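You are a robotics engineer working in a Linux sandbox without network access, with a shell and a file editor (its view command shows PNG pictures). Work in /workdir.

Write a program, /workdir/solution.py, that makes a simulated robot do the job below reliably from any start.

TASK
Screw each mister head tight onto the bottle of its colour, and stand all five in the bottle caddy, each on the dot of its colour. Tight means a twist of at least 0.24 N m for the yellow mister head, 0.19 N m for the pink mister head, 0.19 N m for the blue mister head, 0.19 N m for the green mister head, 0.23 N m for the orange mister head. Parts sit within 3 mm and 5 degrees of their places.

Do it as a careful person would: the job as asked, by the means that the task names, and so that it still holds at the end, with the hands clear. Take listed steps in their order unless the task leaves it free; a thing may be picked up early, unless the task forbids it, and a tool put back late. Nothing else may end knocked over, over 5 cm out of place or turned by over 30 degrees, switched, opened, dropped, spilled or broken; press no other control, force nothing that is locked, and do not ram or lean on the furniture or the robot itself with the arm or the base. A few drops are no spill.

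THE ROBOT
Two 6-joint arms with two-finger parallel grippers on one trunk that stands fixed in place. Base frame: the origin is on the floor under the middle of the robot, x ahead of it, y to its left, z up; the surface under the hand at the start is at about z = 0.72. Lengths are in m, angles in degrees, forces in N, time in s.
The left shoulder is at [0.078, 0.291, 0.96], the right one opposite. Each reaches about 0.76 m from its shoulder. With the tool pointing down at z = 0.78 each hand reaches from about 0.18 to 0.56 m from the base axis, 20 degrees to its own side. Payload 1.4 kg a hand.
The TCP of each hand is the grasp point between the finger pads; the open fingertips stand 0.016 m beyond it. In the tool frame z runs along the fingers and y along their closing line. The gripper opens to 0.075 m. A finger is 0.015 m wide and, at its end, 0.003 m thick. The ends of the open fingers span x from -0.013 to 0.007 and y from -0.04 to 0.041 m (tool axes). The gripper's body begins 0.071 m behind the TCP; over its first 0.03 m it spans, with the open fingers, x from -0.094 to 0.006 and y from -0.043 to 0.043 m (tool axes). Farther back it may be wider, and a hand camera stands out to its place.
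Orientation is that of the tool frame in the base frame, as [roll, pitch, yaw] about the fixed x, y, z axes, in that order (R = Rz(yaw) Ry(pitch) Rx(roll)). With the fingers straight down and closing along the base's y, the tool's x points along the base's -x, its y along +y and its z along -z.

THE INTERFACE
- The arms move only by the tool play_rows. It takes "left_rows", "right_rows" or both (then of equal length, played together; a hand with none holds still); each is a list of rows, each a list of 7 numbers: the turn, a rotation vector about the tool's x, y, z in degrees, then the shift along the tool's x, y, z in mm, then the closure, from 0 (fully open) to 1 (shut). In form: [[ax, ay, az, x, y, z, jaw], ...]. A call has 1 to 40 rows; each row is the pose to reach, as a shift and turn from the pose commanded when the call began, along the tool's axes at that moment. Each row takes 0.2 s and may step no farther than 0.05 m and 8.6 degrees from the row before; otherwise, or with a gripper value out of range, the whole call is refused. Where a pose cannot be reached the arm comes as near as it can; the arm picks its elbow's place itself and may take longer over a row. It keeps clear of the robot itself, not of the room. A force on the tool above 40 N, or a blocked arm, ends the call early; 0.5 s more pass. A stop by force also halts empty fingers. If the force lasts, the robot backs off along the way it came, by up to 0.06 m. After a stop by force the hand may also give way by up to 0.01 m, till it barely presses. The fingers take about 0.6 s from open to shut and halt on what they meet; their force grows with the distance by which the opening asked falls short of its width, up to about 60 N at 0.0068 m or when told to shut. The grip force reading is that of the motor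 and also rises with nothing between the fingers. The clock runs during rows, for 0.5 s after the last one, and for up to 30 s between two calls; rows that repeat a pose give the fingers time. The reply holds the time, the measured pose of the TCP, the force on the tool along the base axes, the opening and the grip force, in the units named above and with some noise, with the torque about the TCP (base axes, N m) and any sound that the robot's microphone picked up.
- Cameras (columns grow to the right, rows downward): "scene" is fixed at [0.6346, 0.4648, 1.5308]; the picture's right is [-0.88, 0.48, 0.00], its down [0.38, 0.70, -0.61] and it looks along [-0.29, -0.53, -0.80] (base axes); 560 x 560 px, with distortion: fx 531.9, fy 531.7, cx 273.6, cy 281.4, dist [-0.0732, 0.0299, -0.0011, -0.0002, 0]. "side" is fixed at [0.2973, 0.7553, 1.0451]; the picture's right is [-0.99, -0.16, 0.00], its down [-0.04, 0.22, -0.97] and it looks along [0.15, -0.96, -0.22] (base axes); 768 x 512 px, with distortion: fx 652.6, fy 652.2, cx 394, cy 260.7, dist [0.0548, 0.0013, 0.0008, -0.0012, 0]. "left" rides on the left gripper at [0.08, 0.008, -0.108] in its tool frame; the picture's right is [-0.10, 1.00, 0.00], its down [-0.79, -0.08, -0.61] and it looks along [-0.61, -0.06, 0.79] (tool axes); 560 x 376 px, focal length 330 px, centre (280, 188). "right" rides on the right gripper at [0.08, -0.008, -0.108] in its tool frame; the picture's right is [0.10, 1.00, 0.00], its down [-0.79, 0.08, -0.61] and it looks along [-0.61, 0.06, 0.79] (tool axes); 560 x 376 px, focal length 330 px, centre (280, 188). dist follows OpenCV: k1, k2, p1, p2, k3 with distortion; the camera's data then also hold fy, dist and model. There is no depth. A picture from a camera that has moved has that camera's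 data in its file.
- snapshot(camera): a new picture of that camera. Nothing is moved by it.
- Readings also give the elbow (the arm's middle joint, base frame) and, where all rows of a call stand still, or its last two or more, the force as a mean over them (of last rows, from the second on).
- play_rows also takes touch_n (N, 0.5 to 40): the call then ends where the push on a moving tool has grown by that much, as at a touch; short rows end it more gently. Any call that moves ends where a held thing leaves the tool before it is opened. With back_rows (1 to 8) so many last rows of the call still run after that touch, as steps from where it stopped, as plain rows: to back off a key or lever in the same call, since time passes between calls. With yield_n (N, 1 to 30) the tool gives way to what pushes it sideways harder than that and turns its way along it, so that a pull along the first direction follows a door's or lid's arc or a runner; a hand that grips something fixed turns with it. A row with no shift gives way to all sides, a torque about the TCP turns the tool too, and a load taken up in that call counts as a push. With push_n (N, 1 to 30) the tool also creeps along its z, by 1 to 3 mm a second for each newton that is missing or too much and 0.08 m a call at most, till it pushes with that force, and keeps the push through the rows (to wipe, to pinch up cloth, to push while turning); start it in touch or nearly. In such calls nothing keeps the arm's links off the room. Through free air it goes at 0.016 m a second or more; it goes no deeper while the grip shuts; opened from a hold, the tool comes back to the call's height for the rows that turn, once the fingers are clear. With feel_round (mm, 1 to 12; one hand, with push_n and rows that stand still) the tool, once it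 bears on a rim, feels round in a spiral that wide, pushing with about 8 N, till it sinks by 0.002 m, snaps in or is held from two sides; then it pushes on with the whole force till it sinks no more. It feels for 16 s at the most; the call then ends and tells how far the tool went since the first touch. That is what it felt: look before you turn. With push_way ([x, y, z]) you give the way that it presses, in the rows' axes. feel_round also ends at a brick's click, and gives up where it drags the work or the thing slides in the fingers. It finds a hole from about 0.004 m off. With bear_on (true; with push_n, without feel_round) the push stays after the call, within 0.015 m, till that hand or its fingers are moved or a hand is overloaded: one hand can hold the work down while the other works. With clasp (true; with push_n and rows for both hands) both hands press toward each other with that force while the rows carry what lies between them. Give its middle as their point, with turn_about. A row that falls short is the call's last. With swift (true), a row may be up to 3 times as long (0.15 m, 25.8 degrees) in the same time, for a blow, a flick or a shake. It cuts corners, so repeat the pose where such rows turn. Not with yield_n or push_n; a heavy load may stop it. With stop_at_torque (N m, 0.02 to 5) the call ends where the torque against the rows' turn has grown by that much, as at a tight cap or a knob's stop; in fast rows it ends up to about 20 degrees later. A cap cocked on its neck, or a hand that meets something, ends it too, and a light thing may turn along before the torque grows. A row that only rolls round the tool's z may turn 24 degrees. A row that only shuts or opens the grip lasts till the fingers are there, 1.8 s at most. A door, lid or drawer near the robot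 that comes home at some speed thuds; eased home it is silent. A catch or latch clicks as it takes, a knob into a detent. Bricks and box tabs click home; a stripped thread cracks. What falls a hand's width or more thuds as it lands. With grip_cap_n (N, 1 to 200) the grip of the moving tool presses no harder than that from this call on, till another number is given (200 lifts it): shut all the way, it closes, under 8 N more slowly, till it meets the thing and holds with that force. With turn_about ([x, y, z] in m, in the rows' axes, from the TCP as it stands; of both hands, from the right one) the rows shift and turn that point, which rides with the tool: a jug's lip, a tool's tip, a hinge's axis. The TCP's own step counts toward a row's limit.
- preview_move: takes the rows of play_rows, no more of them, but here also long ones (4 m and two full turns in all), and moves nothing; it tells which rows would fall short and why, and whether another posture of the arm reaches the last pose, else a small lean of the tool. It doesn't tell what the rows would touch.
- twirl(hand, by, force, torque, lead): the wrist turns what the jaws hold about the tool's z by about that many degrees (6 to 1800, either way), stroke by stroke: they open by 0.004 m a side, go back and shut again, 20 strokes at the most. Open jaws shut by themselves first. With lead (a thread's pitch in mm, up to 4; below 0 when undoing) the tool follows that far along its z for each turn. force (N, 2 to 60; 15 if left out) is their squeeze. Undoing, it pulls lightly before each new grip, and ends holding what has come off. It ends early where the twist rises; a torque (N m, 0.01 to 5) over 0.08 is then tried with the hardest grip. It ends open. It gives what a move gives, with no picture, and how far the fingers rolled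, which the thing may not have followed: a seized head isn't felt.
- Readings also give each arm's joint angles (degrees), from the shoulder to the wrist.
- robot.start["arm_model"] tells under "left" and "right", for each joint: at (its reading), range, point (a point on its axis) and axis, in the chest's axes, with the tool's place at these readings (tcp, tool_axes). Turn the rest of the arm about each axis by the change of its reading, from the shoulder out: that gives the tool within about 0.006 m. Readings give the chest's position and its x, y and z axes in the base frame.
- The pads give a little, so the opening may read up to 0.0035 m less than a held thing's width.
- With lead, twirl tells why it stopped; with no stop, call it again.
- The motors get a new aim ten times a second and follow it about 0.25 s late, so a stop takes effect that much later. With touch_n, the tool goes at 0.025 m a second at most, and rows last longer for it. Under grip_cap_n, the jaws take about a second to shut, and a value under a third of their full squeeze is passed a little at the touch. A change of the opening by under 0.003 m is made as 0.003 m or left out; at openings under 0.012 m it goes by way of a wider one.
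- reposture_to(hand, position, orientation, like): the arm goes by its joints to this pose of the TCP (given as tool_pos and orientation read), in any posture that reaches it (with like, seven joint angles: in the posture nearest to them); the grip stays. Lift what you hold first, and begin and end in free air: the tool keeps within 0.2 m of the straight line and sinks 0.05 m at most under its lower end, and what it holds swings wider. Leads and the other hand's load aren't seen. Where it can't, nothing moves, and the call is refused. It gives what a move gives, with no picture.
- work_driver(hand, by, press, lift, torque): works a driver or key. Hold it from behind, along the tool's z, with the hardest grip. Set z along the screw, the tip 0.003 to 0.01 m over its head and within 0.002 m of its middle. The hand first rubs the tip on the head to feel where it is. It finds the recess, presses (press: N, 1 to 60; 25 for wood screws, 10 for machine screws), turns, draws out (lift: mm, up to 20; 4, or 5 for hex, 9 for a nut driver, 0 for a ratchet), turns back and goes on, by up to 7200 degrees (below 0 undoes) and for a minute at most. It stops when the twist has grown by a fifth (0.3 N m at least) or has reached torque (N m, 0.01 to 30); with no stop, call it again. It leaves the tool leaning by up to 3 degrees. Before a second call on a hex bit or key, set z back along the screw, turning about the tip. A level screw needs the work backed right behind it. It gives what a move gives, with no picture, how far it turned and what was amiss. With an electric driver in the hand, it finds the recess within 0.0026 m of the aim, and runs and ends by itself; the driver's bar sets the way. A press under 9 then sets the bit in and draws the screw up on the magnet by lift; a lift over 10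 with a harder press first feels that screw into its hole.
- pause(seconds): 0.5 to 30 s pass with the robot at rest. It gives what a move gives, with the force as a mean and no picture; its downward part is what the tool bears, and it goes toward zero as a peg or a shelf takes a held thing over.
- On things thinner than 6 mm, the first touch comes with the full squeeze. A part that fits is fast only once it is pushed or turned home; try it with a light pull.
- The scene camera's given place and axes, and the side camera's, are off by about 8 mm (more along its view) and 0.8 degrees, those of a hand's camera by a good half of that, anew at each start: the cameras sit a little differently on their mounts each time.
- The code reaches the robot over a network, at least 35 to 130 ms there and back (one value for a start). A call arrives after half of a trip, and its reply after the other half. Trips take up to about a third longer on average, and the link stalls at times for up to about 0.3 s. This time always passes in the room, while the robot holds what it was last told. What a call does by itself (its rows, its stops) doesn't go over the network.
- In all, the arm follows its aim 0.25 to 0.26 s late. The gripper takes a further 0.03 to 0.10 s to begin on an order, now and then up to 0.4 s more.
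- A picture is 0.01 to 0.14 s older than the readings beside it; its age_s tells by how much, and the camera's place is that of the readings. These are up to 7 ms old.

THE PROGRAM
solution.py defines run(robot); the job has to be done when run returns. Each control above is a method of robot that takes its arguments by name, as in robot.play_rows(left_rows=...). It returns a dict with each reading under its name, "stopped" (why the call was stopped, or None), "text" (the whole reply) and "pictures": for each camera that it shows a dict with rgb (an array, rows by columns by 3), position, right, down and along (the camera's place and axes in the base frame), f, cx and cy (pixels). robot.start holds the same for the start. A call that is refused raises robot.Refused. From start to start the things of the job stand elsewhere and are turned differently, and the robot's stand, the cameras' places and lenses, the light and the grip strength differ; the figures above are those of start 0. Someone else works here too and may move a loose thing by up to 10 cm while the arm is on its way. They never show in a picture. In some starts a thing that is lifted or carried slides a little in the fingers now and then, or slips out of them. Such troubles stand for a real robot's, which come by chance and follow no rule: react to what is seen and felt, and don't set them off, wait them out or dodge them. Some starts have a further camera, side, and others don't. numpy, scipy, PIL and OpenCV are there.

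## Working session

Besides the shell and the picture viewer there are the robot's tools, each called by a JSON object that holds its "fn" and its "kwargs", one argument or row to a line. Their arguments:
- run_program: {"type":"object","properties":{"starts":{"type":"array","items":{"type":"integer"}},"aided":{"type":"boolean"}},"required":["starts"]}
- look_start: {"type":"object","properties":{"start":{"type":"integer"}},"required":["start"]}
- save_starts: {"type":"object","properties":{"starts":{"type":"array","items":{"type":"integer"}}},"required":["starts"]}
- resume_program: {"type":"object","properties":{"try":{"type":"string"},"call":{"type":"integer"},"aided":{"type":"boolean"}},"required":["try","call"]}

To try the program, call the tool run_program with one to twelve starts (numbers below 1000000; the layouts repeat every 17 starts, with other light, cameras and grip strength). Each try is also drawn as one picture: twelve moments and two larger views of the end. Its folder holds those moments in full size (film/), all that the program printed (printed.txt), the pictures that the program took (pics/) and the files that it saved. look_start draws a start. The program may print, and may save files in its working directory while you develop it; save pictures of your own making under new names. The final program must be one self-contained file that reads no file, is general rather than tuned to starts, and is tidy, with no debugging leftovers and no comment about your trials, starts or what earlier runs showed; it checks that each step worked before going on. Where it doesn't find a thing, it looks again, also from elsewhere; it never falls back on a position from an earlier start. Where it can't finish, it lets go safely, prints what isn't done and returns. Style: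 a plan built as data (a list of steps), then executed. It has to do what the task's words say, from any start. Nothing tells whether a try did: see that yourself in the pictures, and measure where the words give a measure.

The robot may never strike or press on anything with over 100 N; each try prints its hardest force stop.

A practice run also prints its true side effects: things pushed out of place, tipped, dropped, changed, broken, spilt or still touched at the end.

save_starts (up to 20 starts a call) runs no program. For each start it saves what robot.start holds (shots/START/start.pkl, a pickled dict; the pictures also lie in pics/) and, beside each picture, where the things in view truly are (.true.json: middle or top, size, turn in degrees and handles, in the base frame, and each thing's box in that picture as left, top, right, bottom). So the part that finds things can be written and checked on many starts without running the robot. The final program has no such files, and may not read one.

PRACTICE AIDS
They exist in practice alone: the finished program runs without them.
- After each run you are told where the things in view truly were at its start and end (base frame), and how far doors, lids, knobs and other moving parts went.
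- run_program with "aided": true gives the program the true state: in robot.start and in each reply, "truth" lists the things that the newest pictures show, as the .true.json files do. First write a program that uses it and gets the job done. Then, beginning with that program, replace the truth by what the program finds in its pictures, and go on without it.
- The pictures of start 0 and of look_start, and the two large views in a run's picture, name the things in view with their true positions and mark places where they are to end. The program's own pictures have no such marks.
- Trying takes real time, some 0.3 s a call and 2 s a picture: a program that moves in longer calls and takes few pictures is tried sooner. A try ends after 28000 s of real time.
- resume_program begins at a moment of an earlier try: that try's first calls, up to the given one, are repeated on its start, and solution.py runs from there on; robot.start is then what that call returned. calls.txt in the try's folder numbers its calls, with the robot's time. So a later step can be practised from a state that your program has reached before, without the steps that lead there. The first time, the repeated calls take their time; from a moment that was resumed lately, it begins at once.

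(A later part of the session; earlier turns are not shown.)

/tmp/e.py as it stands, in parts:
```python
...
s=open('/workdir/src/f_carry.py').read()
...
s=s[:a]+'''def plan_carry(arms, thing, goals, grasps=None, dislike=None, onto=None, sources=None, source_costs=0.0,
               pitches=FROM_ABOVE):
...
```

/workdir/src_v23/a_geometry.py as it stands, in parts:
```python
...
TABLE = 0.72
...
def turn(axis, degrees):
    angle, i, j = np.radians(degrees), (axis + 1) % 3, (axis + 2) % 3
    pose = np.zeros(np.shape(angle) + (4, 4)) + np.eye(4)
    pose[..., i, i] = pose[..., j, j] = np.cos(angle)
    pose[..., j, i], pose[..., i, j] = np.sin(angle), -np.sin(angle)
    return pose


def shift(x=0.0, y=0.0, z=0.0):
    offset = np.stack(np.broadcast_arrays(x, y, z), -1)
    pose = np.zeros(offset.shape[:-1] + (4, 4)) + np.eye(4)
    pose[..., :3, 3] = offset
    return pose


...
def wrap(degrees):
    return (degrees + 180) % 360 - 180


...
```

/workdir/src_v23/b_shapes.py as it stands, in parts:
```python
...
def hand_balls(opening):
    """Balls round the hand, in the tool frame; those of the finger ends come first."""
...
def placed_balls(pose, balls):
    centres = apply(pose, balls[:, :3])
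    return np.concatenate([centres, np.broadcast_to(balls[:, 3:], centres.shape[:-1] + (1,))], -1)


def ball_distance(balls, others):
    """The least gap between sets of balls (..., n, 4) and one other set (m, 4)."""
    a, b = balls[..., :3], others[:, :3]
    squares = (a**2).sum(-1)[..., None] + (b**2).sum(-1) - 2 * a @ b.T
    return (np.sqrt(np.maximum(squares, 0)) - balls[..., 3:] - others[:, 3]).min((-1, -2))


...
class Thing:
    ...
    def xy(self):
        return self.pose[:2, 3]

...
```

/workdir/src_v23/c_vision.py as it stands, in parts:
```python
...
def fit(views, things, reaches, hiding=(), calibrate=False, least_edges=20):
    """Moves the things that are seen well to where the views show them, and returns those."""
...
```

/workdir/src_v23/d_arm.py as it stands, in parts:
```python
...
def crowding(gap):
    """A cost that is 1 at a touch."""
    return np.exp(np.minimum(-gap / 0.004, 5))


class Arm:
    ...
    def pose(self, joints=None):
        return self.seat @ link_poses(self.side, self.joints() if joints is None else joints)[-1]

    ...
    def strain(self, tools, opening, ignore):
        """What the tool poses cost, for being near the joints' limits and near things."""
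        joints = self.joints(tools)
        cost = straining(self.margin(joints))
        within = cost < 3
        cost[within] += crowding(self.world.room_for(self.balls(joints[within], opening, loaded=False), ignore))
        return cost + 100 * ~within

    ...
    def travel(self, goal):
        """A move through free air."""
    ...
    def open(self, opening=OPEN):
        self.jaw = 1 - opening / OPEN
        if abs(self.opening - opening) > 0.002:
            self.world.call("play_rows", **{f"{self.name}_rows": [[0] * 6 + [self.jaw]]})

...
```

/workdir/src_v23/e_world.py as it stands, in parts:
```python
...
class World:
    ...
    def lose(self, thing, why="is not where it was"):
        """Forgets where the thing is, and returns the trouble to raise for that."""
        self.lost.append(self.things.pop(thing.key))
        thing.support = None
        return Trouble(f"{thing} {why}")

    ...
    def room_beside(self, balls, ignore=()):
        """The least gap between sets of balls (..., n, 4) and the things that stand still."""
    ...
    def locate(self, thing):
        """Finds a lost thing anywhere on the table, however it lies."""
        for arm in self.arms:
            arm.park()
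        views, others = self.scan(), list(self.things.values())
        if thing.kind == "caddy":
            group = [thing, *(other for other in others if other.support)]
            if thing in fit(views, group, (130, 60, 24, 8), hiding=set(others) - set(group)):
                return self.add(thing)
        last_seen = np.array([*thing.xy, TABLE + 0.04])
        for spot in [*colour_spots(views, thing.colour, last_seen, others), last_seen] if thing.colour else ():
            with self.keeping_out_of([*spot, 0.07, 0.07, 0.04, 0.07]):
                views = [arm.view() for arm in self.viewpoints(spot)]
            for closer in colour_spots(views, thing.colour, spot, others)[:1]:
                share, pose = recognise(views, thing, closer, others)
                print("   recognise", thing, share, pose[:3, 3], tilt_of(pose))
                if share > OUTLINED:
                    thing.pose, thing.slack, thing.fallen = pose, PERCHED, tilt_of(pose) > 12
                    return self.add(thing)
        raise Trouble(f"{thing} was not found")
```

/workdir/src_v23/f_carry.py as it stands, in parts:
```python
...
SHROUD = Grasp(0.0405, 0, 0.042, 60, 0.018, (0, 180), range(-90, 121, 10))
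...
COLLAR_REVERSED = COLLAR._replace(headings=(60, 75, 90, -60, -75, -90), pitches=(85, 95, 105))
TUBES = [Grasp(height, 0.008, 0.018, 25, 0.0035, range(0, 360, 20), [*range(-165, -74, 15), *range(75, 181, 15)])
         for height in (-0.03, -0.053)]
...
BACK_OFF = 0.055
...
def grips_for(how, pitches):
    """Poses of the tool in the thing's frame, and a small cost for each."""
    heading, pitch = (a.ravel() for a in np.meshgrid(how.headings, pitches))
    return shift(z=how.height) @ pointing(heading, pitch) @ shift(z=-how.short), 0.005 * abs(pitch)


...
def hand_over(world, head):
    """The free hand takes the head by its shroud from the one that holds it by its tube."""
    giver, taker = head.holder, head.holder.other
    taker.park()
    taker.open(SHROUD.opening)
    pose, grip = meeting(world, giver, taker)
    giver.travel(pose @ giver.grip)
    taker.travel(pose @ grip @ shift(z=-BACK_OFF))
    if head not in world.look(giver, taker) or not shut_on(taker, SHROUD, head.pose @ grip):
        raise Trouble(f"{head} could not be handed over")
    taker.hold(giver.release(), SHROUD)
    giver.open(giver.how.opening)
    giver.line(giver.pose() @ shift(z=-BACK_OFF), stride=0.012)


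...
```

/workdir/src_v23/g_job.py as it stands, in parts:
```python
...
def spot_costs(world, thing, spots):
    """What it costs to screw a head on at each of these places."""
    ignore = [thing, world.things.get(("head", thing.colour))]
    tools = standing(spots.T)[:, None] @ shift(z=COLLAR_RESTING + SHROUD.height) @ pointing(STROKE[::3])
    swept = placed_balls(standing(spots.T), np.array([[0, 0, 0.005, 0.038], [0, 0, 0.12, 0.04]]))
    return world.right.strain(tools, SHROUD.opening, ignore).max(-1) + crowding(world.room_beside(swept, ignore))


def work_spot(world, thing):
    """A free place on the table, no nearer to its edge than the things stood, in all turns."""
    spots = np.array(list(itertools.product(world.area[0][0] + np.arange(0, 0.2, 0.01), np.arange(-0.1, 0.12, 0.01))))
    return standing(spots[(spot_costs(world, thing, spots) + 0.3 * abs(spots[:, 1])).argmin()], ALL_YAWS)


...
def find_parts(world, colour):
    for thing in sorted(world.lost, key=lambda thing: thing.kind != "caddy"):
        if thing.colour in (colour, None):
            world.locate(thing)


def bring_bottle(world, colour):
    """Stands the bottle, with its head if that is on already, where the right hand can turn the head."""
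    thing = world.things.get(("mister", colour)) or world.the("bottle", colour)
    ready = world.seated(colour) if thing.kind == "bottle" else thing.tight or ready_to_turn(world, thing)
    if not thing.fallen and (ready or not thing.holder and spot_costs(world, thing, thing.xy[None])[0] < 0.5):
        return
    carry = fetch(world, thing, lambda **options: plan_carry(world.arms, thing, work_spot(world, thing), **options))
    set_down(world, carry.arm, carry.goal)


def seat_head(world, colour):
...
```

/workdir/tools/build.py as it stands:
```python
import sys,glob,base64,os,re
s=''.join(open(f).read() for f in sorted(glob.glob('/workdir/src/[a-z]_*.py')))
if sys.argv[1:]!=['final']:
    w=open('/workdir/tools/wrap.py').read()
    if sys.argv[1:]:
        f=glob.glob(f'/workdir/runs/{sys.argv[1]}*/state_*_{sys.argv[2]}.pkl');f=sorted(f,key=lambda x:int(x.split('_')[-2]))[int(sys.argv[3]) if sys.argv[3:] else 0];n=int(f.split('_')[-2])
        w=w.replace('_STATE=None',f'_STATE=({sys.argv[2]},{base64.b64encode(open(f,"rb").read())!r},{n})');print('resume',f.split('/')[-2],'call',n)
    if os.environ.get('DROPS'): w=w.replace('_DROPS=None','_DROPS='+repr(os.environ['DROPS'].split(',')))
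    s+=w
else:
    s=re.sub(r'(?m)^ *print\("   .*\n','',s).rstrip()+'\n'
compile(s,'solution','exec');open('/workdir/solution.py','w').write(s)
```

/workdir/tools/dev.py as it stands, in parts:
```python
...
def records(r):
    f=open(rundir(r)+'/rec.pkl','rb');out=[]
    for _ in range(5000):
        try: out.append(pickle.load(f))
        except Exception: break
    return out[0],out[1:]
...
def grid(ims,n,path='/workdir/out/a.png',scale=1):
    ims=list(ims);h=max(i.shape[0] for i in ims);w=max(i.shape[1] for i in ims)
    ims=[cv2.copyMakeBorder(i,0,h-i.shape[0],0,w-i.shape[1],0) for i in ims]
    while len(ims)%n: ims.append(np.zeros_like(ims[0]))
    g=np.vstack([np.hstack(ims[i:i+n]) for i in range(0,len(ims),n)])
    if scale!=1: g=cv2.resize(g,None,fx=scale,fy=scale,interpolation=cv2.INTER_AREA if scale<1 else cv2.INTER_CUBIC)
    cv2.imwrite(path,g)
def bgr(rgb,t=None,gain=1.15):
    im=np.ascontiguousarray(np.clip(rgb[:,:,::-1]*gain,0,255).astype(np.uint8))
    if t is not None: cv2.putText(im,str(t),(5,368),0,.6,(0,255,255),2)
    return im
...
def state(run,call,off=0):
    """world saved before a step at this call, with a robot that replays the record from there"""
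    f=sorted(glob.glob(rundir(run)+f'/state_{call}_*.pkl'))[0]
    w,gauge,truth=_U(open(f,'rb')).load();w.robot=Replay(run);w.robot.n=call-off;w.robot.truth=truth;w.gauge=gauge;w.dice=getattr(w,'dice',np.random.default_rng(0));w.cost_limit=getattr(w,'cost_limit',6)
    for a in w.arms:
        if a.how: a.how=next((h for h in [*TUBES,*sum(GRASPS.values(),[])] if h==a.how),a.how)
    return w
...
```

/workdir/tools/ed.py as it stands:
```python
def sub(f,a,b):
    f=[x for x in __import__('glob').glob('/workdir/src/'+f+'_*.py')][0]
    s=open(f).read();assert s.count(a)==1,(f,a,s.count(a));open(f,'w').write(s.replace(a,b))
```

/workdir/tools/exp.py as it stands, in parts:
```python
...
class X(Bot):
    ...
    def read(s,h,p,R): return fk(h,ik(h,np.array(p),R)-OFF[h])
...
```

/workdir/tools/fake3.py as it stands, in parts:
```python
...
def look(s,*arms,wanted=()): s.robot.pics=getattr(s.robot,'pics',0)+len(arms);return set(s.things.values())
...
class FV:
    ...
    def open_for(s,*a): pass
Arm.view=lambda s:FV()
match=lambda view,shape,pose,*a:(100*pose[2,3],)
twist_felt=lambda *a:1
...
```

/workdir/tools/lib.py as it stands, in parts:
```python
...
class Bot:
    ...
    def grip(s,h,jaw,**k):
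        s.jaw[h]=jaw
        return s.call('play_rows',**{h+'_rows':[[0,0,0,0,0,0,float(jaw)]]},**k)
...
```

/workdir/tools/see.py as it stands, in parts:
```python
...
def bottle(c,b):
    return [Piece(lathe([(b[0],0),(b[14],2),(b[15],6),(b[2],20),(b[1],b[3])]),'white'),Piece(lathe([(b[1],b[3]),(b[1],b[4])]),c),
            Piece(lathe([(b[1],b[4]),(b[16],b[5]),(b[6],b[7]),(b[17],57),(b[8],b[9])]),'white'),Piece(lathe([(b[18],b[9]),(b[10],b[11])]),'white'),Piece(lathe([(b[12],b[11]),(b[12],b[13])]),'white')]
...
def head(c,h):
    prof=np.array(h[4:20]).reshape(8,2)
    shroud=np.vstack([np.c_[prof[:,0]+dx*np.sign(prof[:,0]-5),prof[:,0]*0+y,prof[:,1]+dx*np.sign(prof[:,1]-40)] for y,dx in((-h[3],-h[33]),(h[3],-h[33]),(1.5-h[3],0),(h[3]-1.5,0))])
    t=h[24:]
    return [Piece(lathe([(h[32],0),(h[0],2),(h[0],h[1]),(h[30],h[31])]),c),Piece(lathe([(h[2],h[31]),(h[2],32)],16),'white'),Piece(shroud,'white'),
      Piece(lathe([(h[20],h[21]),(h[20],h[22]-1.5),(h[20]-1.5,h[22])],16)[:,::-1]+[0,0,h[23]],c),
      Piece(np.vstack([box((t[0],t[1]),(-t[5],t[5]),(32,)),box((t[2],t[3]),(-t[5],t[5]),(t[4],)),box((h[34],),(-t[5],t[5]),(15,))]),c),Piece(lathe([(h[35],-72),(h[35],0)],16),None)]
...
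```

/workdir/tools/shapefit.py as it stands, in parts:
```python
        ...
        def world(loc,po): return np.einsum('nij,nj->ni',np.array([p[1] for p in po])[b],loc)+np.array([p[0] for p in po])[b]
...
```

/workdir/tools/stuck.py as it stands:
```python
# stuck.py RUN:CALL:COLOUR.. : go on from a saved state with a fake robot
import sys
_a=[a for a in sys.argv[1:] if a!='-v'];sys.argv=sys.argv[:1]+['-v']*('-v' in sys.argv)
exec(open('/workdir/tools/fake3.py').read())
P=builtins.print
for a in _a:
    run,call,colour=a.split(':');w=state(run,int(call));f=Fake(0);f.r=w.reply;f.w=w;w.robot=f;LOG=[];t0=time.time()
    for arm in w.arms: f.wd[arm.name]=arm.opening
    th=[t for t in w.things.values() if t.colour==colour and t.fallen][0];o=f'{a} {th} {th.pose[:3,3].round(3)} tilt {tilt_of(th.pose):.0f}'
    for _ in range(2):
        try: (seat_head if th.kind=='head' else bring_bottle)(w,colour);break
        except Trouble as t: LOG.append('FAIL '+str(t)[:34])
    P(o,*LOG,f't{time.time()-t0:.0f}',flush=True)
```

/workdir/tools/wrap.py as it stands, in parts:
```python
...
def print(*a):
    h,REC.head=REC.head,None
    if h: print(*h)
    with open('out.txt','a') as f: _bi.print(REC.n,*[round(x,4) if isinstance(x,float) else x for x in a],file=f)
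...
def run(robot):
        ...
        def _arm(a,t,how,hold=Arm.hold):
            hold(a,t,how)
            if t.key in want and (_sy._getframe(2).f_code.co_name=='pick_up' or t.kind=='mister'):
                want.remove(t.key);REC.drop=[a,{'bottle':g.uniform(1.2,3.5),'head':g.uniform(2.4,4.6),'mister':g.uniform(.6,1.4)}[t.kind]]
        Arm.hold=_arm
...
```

```bash
cd /workdir; cat > tools/pics.py <<'EOF'
# pics.py RUN FROM TO [step] : all pictures between two calls
exec(open('/workdir/tools/dev.py').read())
st,R=records(sys.argv[1]);ims=[bgr(r['pictures'][k['camera']]['rgb'],f"{n+1}{k['camera'][0]}") for n,(nm,k,r) in enumerate(R) if nm=='snapshot' and int(sys.argv[2])<=n+1<=int(sys.argv[3])][::int(sys.argv[4]) if sys.argv[4:] else 1]
grid(ims,min(2,len(ims)) if len(ims)<5 else 3,scale=1 if len(ims)<5 else .7)
EOF
python tools/pics.py 023_start709 275 303; cat tools/calls.py; python tools/calls.py 023_start709 291 297 | cut -c1-220
```

```text
exec(open('/workdir/tools/dev.py').read())
st,R=records(sys.argv[1]);off=int(sys.argv[4]) if sys.argv[4:] else 0
for i in range(int(sys.argv[2]),min(len(R)+off,int(sys.argv[3]))+1):
    n,k,r=R[i-1-off]
    if n=='snapshot': print(i,'snap',k['camera'],[(t['name'].replace('mister ',''),t['centre'],t['yaw'],t['tilt']) for t in r.get('truth') or [] if sys.argv[5:] and sys.argv[5] in t['name']]);continue
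    h='left' if 'left_rows' in k else 'right';rows=k.get(h+'_rows',[[0]*7])
    print(i,h[0],len(rows),np.round(rows[-1],1),{a:b for a,b in k.items() if 'rows' not in a} or '','->',(np.array(r[h+'_tool_pos'])*1000).round(1),r[h+'_orientation'],'F',r[h+'_contact_force'],'M',r[h+'_moment'],'w',r[h+'_gripper_width'],(r['stopped'] or '')[:60])
291 snap left []
292 l 9 [ 1.4 -3.2 -5.1  4.4 -9.7 58.5  0.8] {'touch_n': 18} -> [253.5 -81.8 762. ] [-152.2, -2.3, 165.4] F [0.4, 0.2, 0.8] M [-0.02, 0.05, 0.0] w 0.0175 
293 l 2 [-0.5 -0.1 -0.5 -1.6  1.3  1.2  0.8]  -> [255.4 -82.3 760.8] [-152.3, -2.4, 165.6] F [-0.3, 1.0, 1.0] M [0.0, 0.04, -0.01] w 0.0175 
294 l 2 [0. 0. 0. 0. 0. 0. 1.] {'grip_cap_n': 25} -> [255.7 -82.9 760.1] [-152.3, -2.3, 166.1] F [-0.4, 0.0, 0.5] M [0.0, -0.02, 0.0] w 0.0 
295 l 1 [0.  0.  0.  0.  0.  0.  0.8]  -> [256.2 -83.  760.5] [-152.4, -2.5, 166.1] F [-0.5, 0.5, 0.4] M [-0.01, -0.01, 0.01] w 0.0179 
296 l 5 [ -0.5   0.1   0.3  -1.    1.3 -55.4   0.8]  -> [265.2 -55.9 806.7] [-153.5, -2.7, 166.0] F [0.5, -0.5, 0.0] M [0.01, 0.01, 0.02] w 0.0179 
297 l 22 [ -28.1   -6.6  -12.4  137.3  322.6 -350.2    0.8]  -> [249.1 406.4 981.6] [178.6, 1.4, 179.4] F [1.6, 0.3, 1.1] M [0.03, -0.02, -0.01] w 0.0179 
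```

View /workdir/out/a.png

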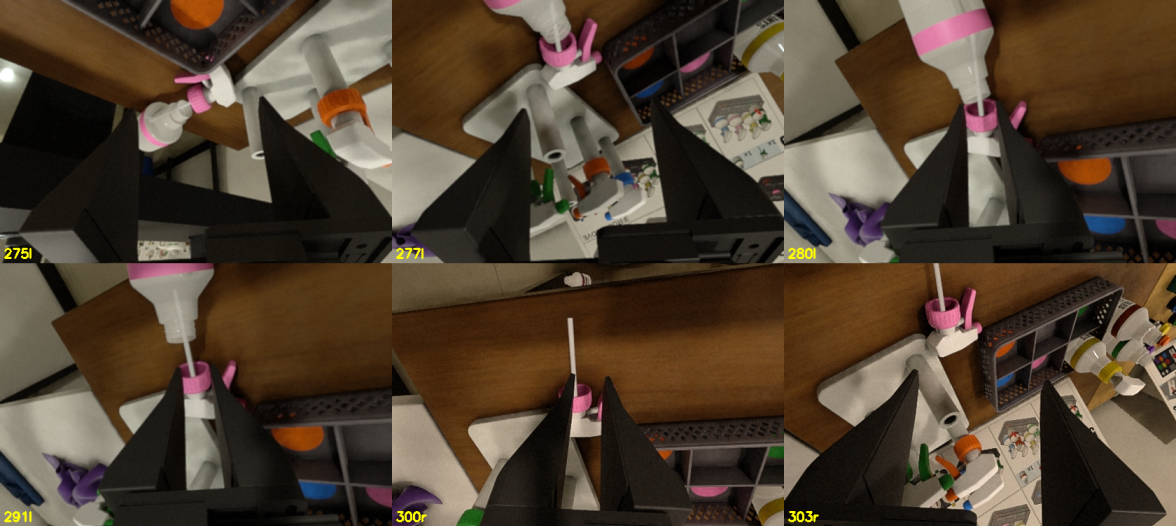

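```bash
cd /workdir; cat > /tmp/t3.py <<'EOF'
exec(open('/workdir/tools/dev.py').read())
import warnings;warnings.simplefilter('ignore')
w=state('023_start711',305);g=w.right;t=w.left;h=g.load
print(g.grip.round(3),g.how.height)
S=grips_for(SHROUD,[0])[0]
def gaps(grips,op):
    a=placed_balls(grips,hand_balls(op))
    return np.array([np.min([ball_distance(a,placed_balls(s@shift(z=z),hand_balls(.042))) for z in (0,-BACK_OFF)],0) for s in S])
print(gaps(g.grip[None],.0035))
for how in TUBES:
    G,_=grips_for(how,how.pitches);d=gaps(G,.0035).reshape(2,len(how.pitches),-1)
    print(how.height);print(np.c_[how.pitches,(d.max(0)[:,:10]*1000).round()].astype(int))
EOF
timeout 100 python /tmp/t3.py; awk '$1>=622 && $1<=655' runs/023_start705/out.txt | grep -v watch | cut -c1-150 | head -14;python tools/pics.py 023_start705 624 646
```

```text
[[ 0.049  0.985 -0.165  0.001]
 [ 0.25  -0.172 -0.953  0.008]
 [-0.967  0.005 -0.255 -0.051]
 [ 0.     0.     0.     1.   ]] -0.053
[[-0.0029]
 [-0.0027]]
-0.03
[[-165   48   48   48   48   48   48   48   48   48   48]
 [-150   49   49   49   49   49   49   49   49   49   49]
 [-135   49   49   49   49   50   50   49   49   49   49]
 [-120   49   49   50   50   50   50   50   50   49   49]
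 [-105   49   49   50   50   50   50   50   50   49   49]
 [ -90   49   49   49   47   46   46   47   49   49   49]
 [ -75   31   38   40   38   37   37   38   40   38   31]
 [  75   21   13    5   -3   -7   -7   -3    5   13   21]
 [  90   33   28   22   16   13   13   16   22   28   33]
 [ 105   43   39   34   31   29   29   31   34   39   43]
 [ 120   45   44   44   41   40   40   41   44   44   45]
 [ 135   45   45   45   45   45   45   45   45   45   45]
 [ 150   46   46   46   46   46   46   46   46   46   46]
 [ 165   47   46   46   46   47   47   46   46   46   47]
 [ 180   48   47   47   47   48   48   47   47   47   48]]
-0.053
[[-165   70   70   70   70   71   71   70   70   70   70]
 [-150   71   71   71   71   71   71   71   71   71   71]
 [-135   71   71   71   72   72   72   72   71   71   71]
 [-120   72   72   72   72   72   72   72   72   72   72]
 [-105   72   72   72   72   72   72   72   72   72   72]
 [ -90   72   72   71   69   68   68   69   71   72   72]
 [ -75   53   59   59   50   43   43   50   59   59   53]
 [  75   26   18    9    2   -3   -3    2    9   18   26]
 [  90   47   41   33   27   23   23   27   33   41   47]
 [ 105   62   58   53   49   46   46   49   53   58   62]
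 [ 120   67   67   65   63   62   62   63   65   67   67]
 [ 135   67   67   67   67   68   68   67   67   67   67]
 [ 150   68   68   68   68   68   68   68   68   68   68]
 [ 165   69   69   69   69   69   69   69   69   69   69]
 [ 180   70   70   69   70   70   70   70   69   70   70]]
623    recognise the orange head 0.7506 [ 0.212 -0.123  0.739] 98.8085
623    TRUE ([0.196, -0.122, 0.738], -35.0, 99)
628 ## 27 seat_head orange t 1161.5
628    grasp r or-h d[-0.7 -2.8 -0.4] tilt 99.5 e[-1.4 -4.1 2. ] T99
631    carry right  h -0.030 pitch 13 twist 0 cost 0.52 w 0.003 goal [ 0.212 -0.126] heading 54
636    hand_over rl or-b d[-3.2 16.2 -0. ] tilt 0.0 e[1.1 -0.9 -0.2] T0 | or-h* UNSEEN
636 seat head: the orange head could not be handed over
636 ## 27 seat_head orange t 1195.9
636    carry right held h -0.030 pitch 30 twist 0 cost 0.00 w 0.003 goal [ 0.434 -0.046] heading 110
641    hand_over rl or-h* UNSEEN
641 seat head: the orange head could not be handed over
641 ## 27 seat_head orange t 1208.0
641    carry right held h -0.030 pitch 47 twist 0 cost 0.00 w 0.003 goal [ 0.372 -0.05 ] heading 100
646    hand_over rl or-h* UNSEEN
```

View /workdir/out/a.png

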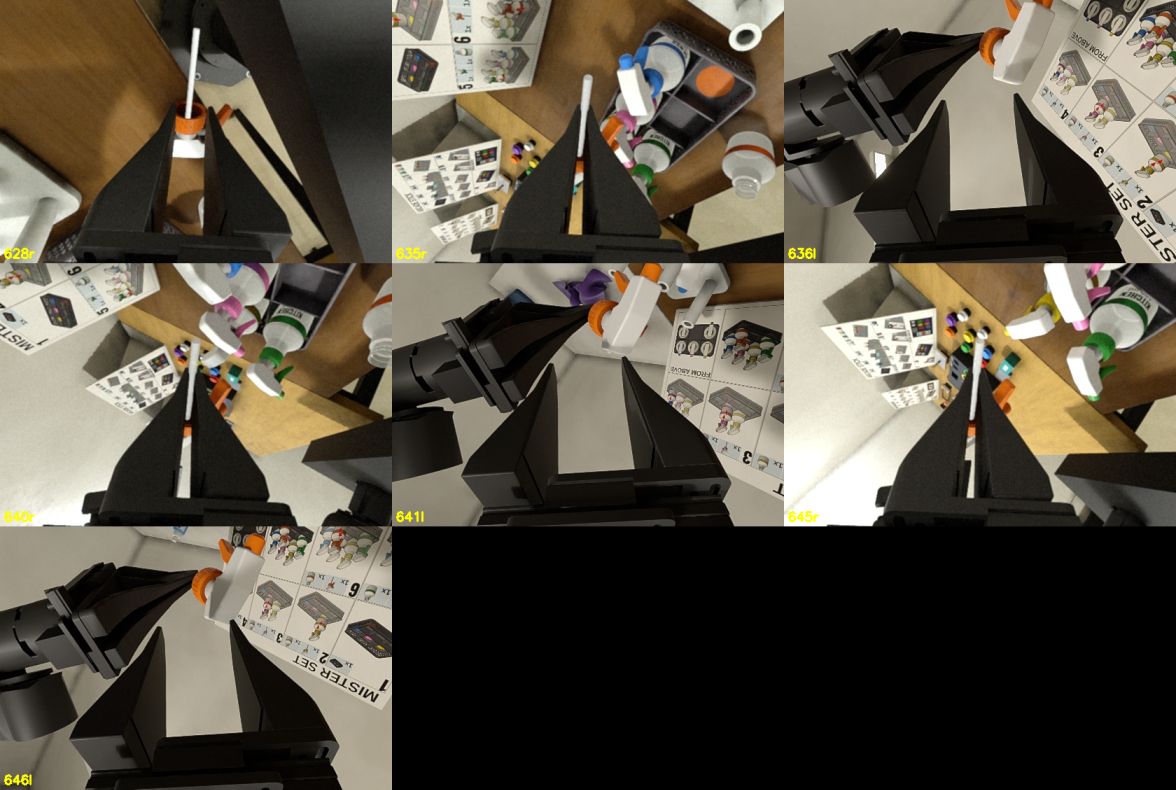

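```bash
cd /workdir; python tools/pics.py 023_start706 264 290; python tools/calls.py 023_start706 279 281 0 pink| cut -c1-220
```

```text
279 snap left [('pink bottle', [0.302, -0.011, 0.749], -138.0, 87), ('pink head', [0.324, -0.044, 0.741], 59.0, 70)]
280 l 7 [ 0.2 -0.4 -0.3 -2.4 -2.6 55.1  0.8] {'touch_n': 18} -> [319.4 -21.8 787.1] [-169.5, 4.0, 121.4] F [-0.3, 0.8, 2.4] M [-0.04, 0.03, 0.01] w 0.0191 stopped in row 5 (left hand): the force on the tool changed 
281 l 7 [ -0.    0.1   0.    0.1   3.3 -55.1   0.8]  -> [328.1 -12.9 836.3] [-169.6, 4.0, 121.3] F [-0.3, -0.6, -1.1] M [0.01, 0.05, -0.02] w 0.0191 
```

View /workdir/out/a.png

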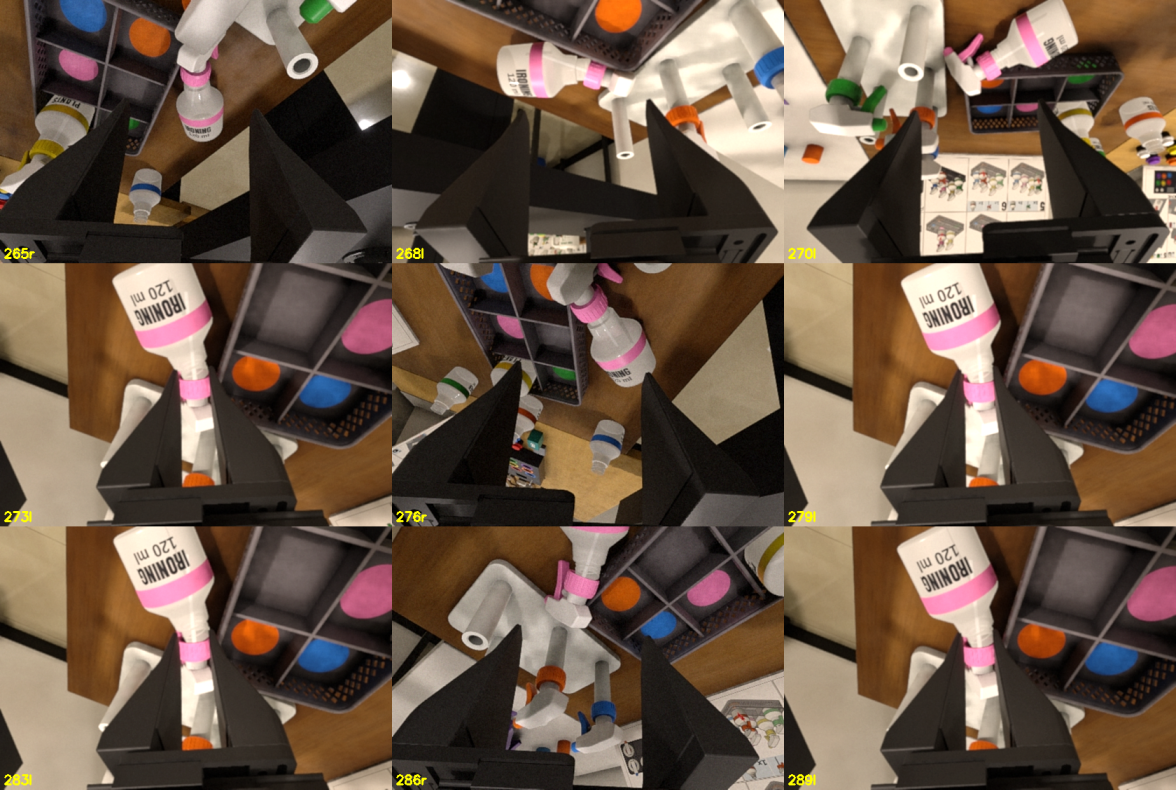

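```bash
cd /workdir; python - <<'EOF'
exec(open('/workdir/tools/ed.py').read())
sub('f','[*range(-165, -74, 15), *range(75, 181, 15)])','[*range(-165, -74, 15), *range(95, 181, 17)])')
sub('f','''    taker.travel(pose @ grip @ shift(z=-BACK_OFF))
    if head not in world.look(giver, taker) or''','''    taker.travel(pose @ grip @ shift(z=-BACK_OFF))
    view = taker.view()
    mask = view.open_for(head, world.things.values())
    head.pose = max(head.pose @ turn(Z, np.arange(0, 360, 12)),    # the round tube may have rolled in the fingers
                    key=lambda pose: match(view, head.shape, pose, head.colour, mask, 24, 2)[0] or 0)
    if head not in world.look(giver, taker) or''')
sub('e','''        last_seen = np.array([*thing.xy, TABLE + 0.04])
''','''        bottle, last_seen = self.things.get(("bottle", thing.colour)), np.array([*thing.xy, TABLE + 0.04])
        if bottle and not bottle.holder and not fit(views, [bottle], (28, 8), hiding=set(others) - {bottle}):
            self.lose(bottle)    # its falling head has knocked it over
''')
sub('g','''    for thing in sorted(world.lost, key=lambda thing: thing.kind != "caddy"):
        if thing.colour in (colour, None):
            world.locate(thing)
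''','''    for key in (("caddy", None), ("mister", colour), ("head", colour), ("bottle", colour)):
        for thing in [thing for thing in world.lost if thing.key == key]:
            world.locate(thing)
''')
sub('g','''    """What it costs to screw a head on at each of these places."""
''','''    """What it costs to screw a head on at each of these places; fallen things need room to be picked up."""
''')
sub('g','''    return world.right.strain(tools, SHROUD.opening, ignore).max(-1) + crowding(world.room_beside(swept, ignore))
''','''    cost = world.right.strain(tools, SHROUD.opening, ignore).max(-1) + crowding(world.room_beside(swept, ignore))
    for other in world.things.values():
        if other.fallen and not other.holder and other is not thing:
            cost += 12 * np.maximum(0, 0.13 - norm(spots - other.xy, axis=1))
    return cost
''')
sub('g','''    if not thing.fallen and (ready or not thing.holder and spot_costs(world, thing, thing.xy[None])[0] < 0.5):
        return
''','''    if ready and not thing.fallen:
        return
    here, there = spot_costs(world, thing, np.array([thing.xy, work_spot(world, thing)[0, :2, 3]]))
    if here < there + 0.4 and not (thing.fallen or thing.holder):
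        return
''')
EOF
timeout 100 python tools/fake3.py 5 | cut -c1-150;  timeout 400 python - <<'EOF'
import re
s=open('/workdir/tools/stuck.py').read()
s=s.replace("try: (seat_head if th.kind=='head' else bring_bottle)(w,colour);break","try: bring_bottle(w,colour);th.kind=='head' and seat_head(w,colour);break")
open('/workdir/tools/stuck.py','w').write("import warnings;warnings.simplefilter('ignore')\n"+s)
s=open('/workdir/tools/fake3.py').read()
s=s.replace("match=lambda view,shape,pose,*a:(100*pose[2,3],)","match=lambda view,shape,pose,*a:(100*pose[2,3] if len(a)<4 else 0,)")
open('/workdir/tools/fake3.py','w').write(s)
EOF
timeout 500 python tools/stuck.py 023_start712:104:yellow 023_start702:100:yellow 023_start702:440:green 023_start701:198:pink 023_start703:680:orange 023_start711:102:yellow 2>&1 | cut -c1-250
```

```text
5 calls 332 rows 2665 pics 110 cpu 18 
     bL0/0:0.0 hR30/-25:0.3 mR*0/0:0.0 mL0/0:0.0 
     bL0/0:0.0 hR0/0:0.1 mR*0/0:0.0 mR*0/0:0.6 
     bL0/0:0.0 hR30/-25:0.6 mR*0/0:0.0 mR*0/0:0.1 
     bL0/0:0.0 hR0/0:0.1 mR*0/0:0.0 mL0/0:0.0 
     bL0/0:0.0 hR20/-25:0.2 mR*0/0:0.0 mR*0/0:0.0 [hover m1 c9]
023_start712:104:yellow the yellow head [ 0.225 -0.026  0.735] tilt 82 bR0/0:0.0 hR70/0:0.8 t2
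023_start702:100:yellow the yellow head [ 0.28  -0.048  0.739] tilt 99 bL0/0:0.0 hLT-75/0:0.4 hR*0/0:0.3 t2
023_start702:440:green the green head [ 0.463 -0.101  0.77 ] tilt 57 FAIL no way to carry the green head was FAIL no way to carry the green head was t8
023_start701:198:pink the pink head [ 0.313 -0.068  0.738] tilt 98 bL0/0:0.0 FAIL no way to carry the pink head was  FAIL no way to carry the pink head was  t11
023_start703:680:orange the orange head [ 0.362 -0.042  0.735] tilt 87 bL0/0:0.0 hLT95/0:1.2 hR*0/0:0.4 t3
023_start711:102:yellow the yellow head [ 0.402 -0.12   0.747] tilt 86 FAIL no way to carry the yellow head wa FAIL no way to carry the yellow head wa t8
```

```bash
cd /workdir; python - <<'EOF'
exec(open('/workdir/tools/ed.py').read())
sub('e','''            self.lose(bottle)    # its falling head has knocked it over
''','''            raise self.lose(bottle)    # a falling head may knock it over
''')
sub('g','''    for key in (("caddy", None), ("mister", colour), ("head", colour), ("bottle", colour)):
        for thing in [thing for thing in world.lost if thing.key == key]:
            world.locate(thing)
''','''    for thing in sorted(world.lost, key=lambda thing: ("caddy", "mister", "bottle", "head").index(thing.kind)):
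        if thing.colour in (colour, None):
            world.locate(thing)
''')
s=open('tools/wrap.py').read()
s=s.replace("'mister':g.uniform(.6,1.4)","'mister':g.uniform(.6,4.5)")
open('tools/wrap.py','w').write(s)
EOF
timeout 100 python tools/fake3.py 7 | cut -c1-150; DROPS=bottle,bottle,mister python tools/build.py
```

```text
7 calls 326 rows 2628 pics 111 cpu 19 
     bL0/0:0.0 hR0/0:0.1 mR*0/0:0.0 mL0/0:0.0 
     bL30/0:0.2 hR0/0:0.1 mR*0/0:0.0 mL10/0:0.1 
     bL0/0:0.0 hR20/-25:0.2 mR*-0/0:0.0 mR*-0/0:0.3 
     bL0/0:0.0 hR0/0:0.1 mR*0/0:0.0 mL0/0:0.0 
     bL0/0:0.0 hR0/0:0.1 mR*0/0:0.0 mR*0/0:0.0
```

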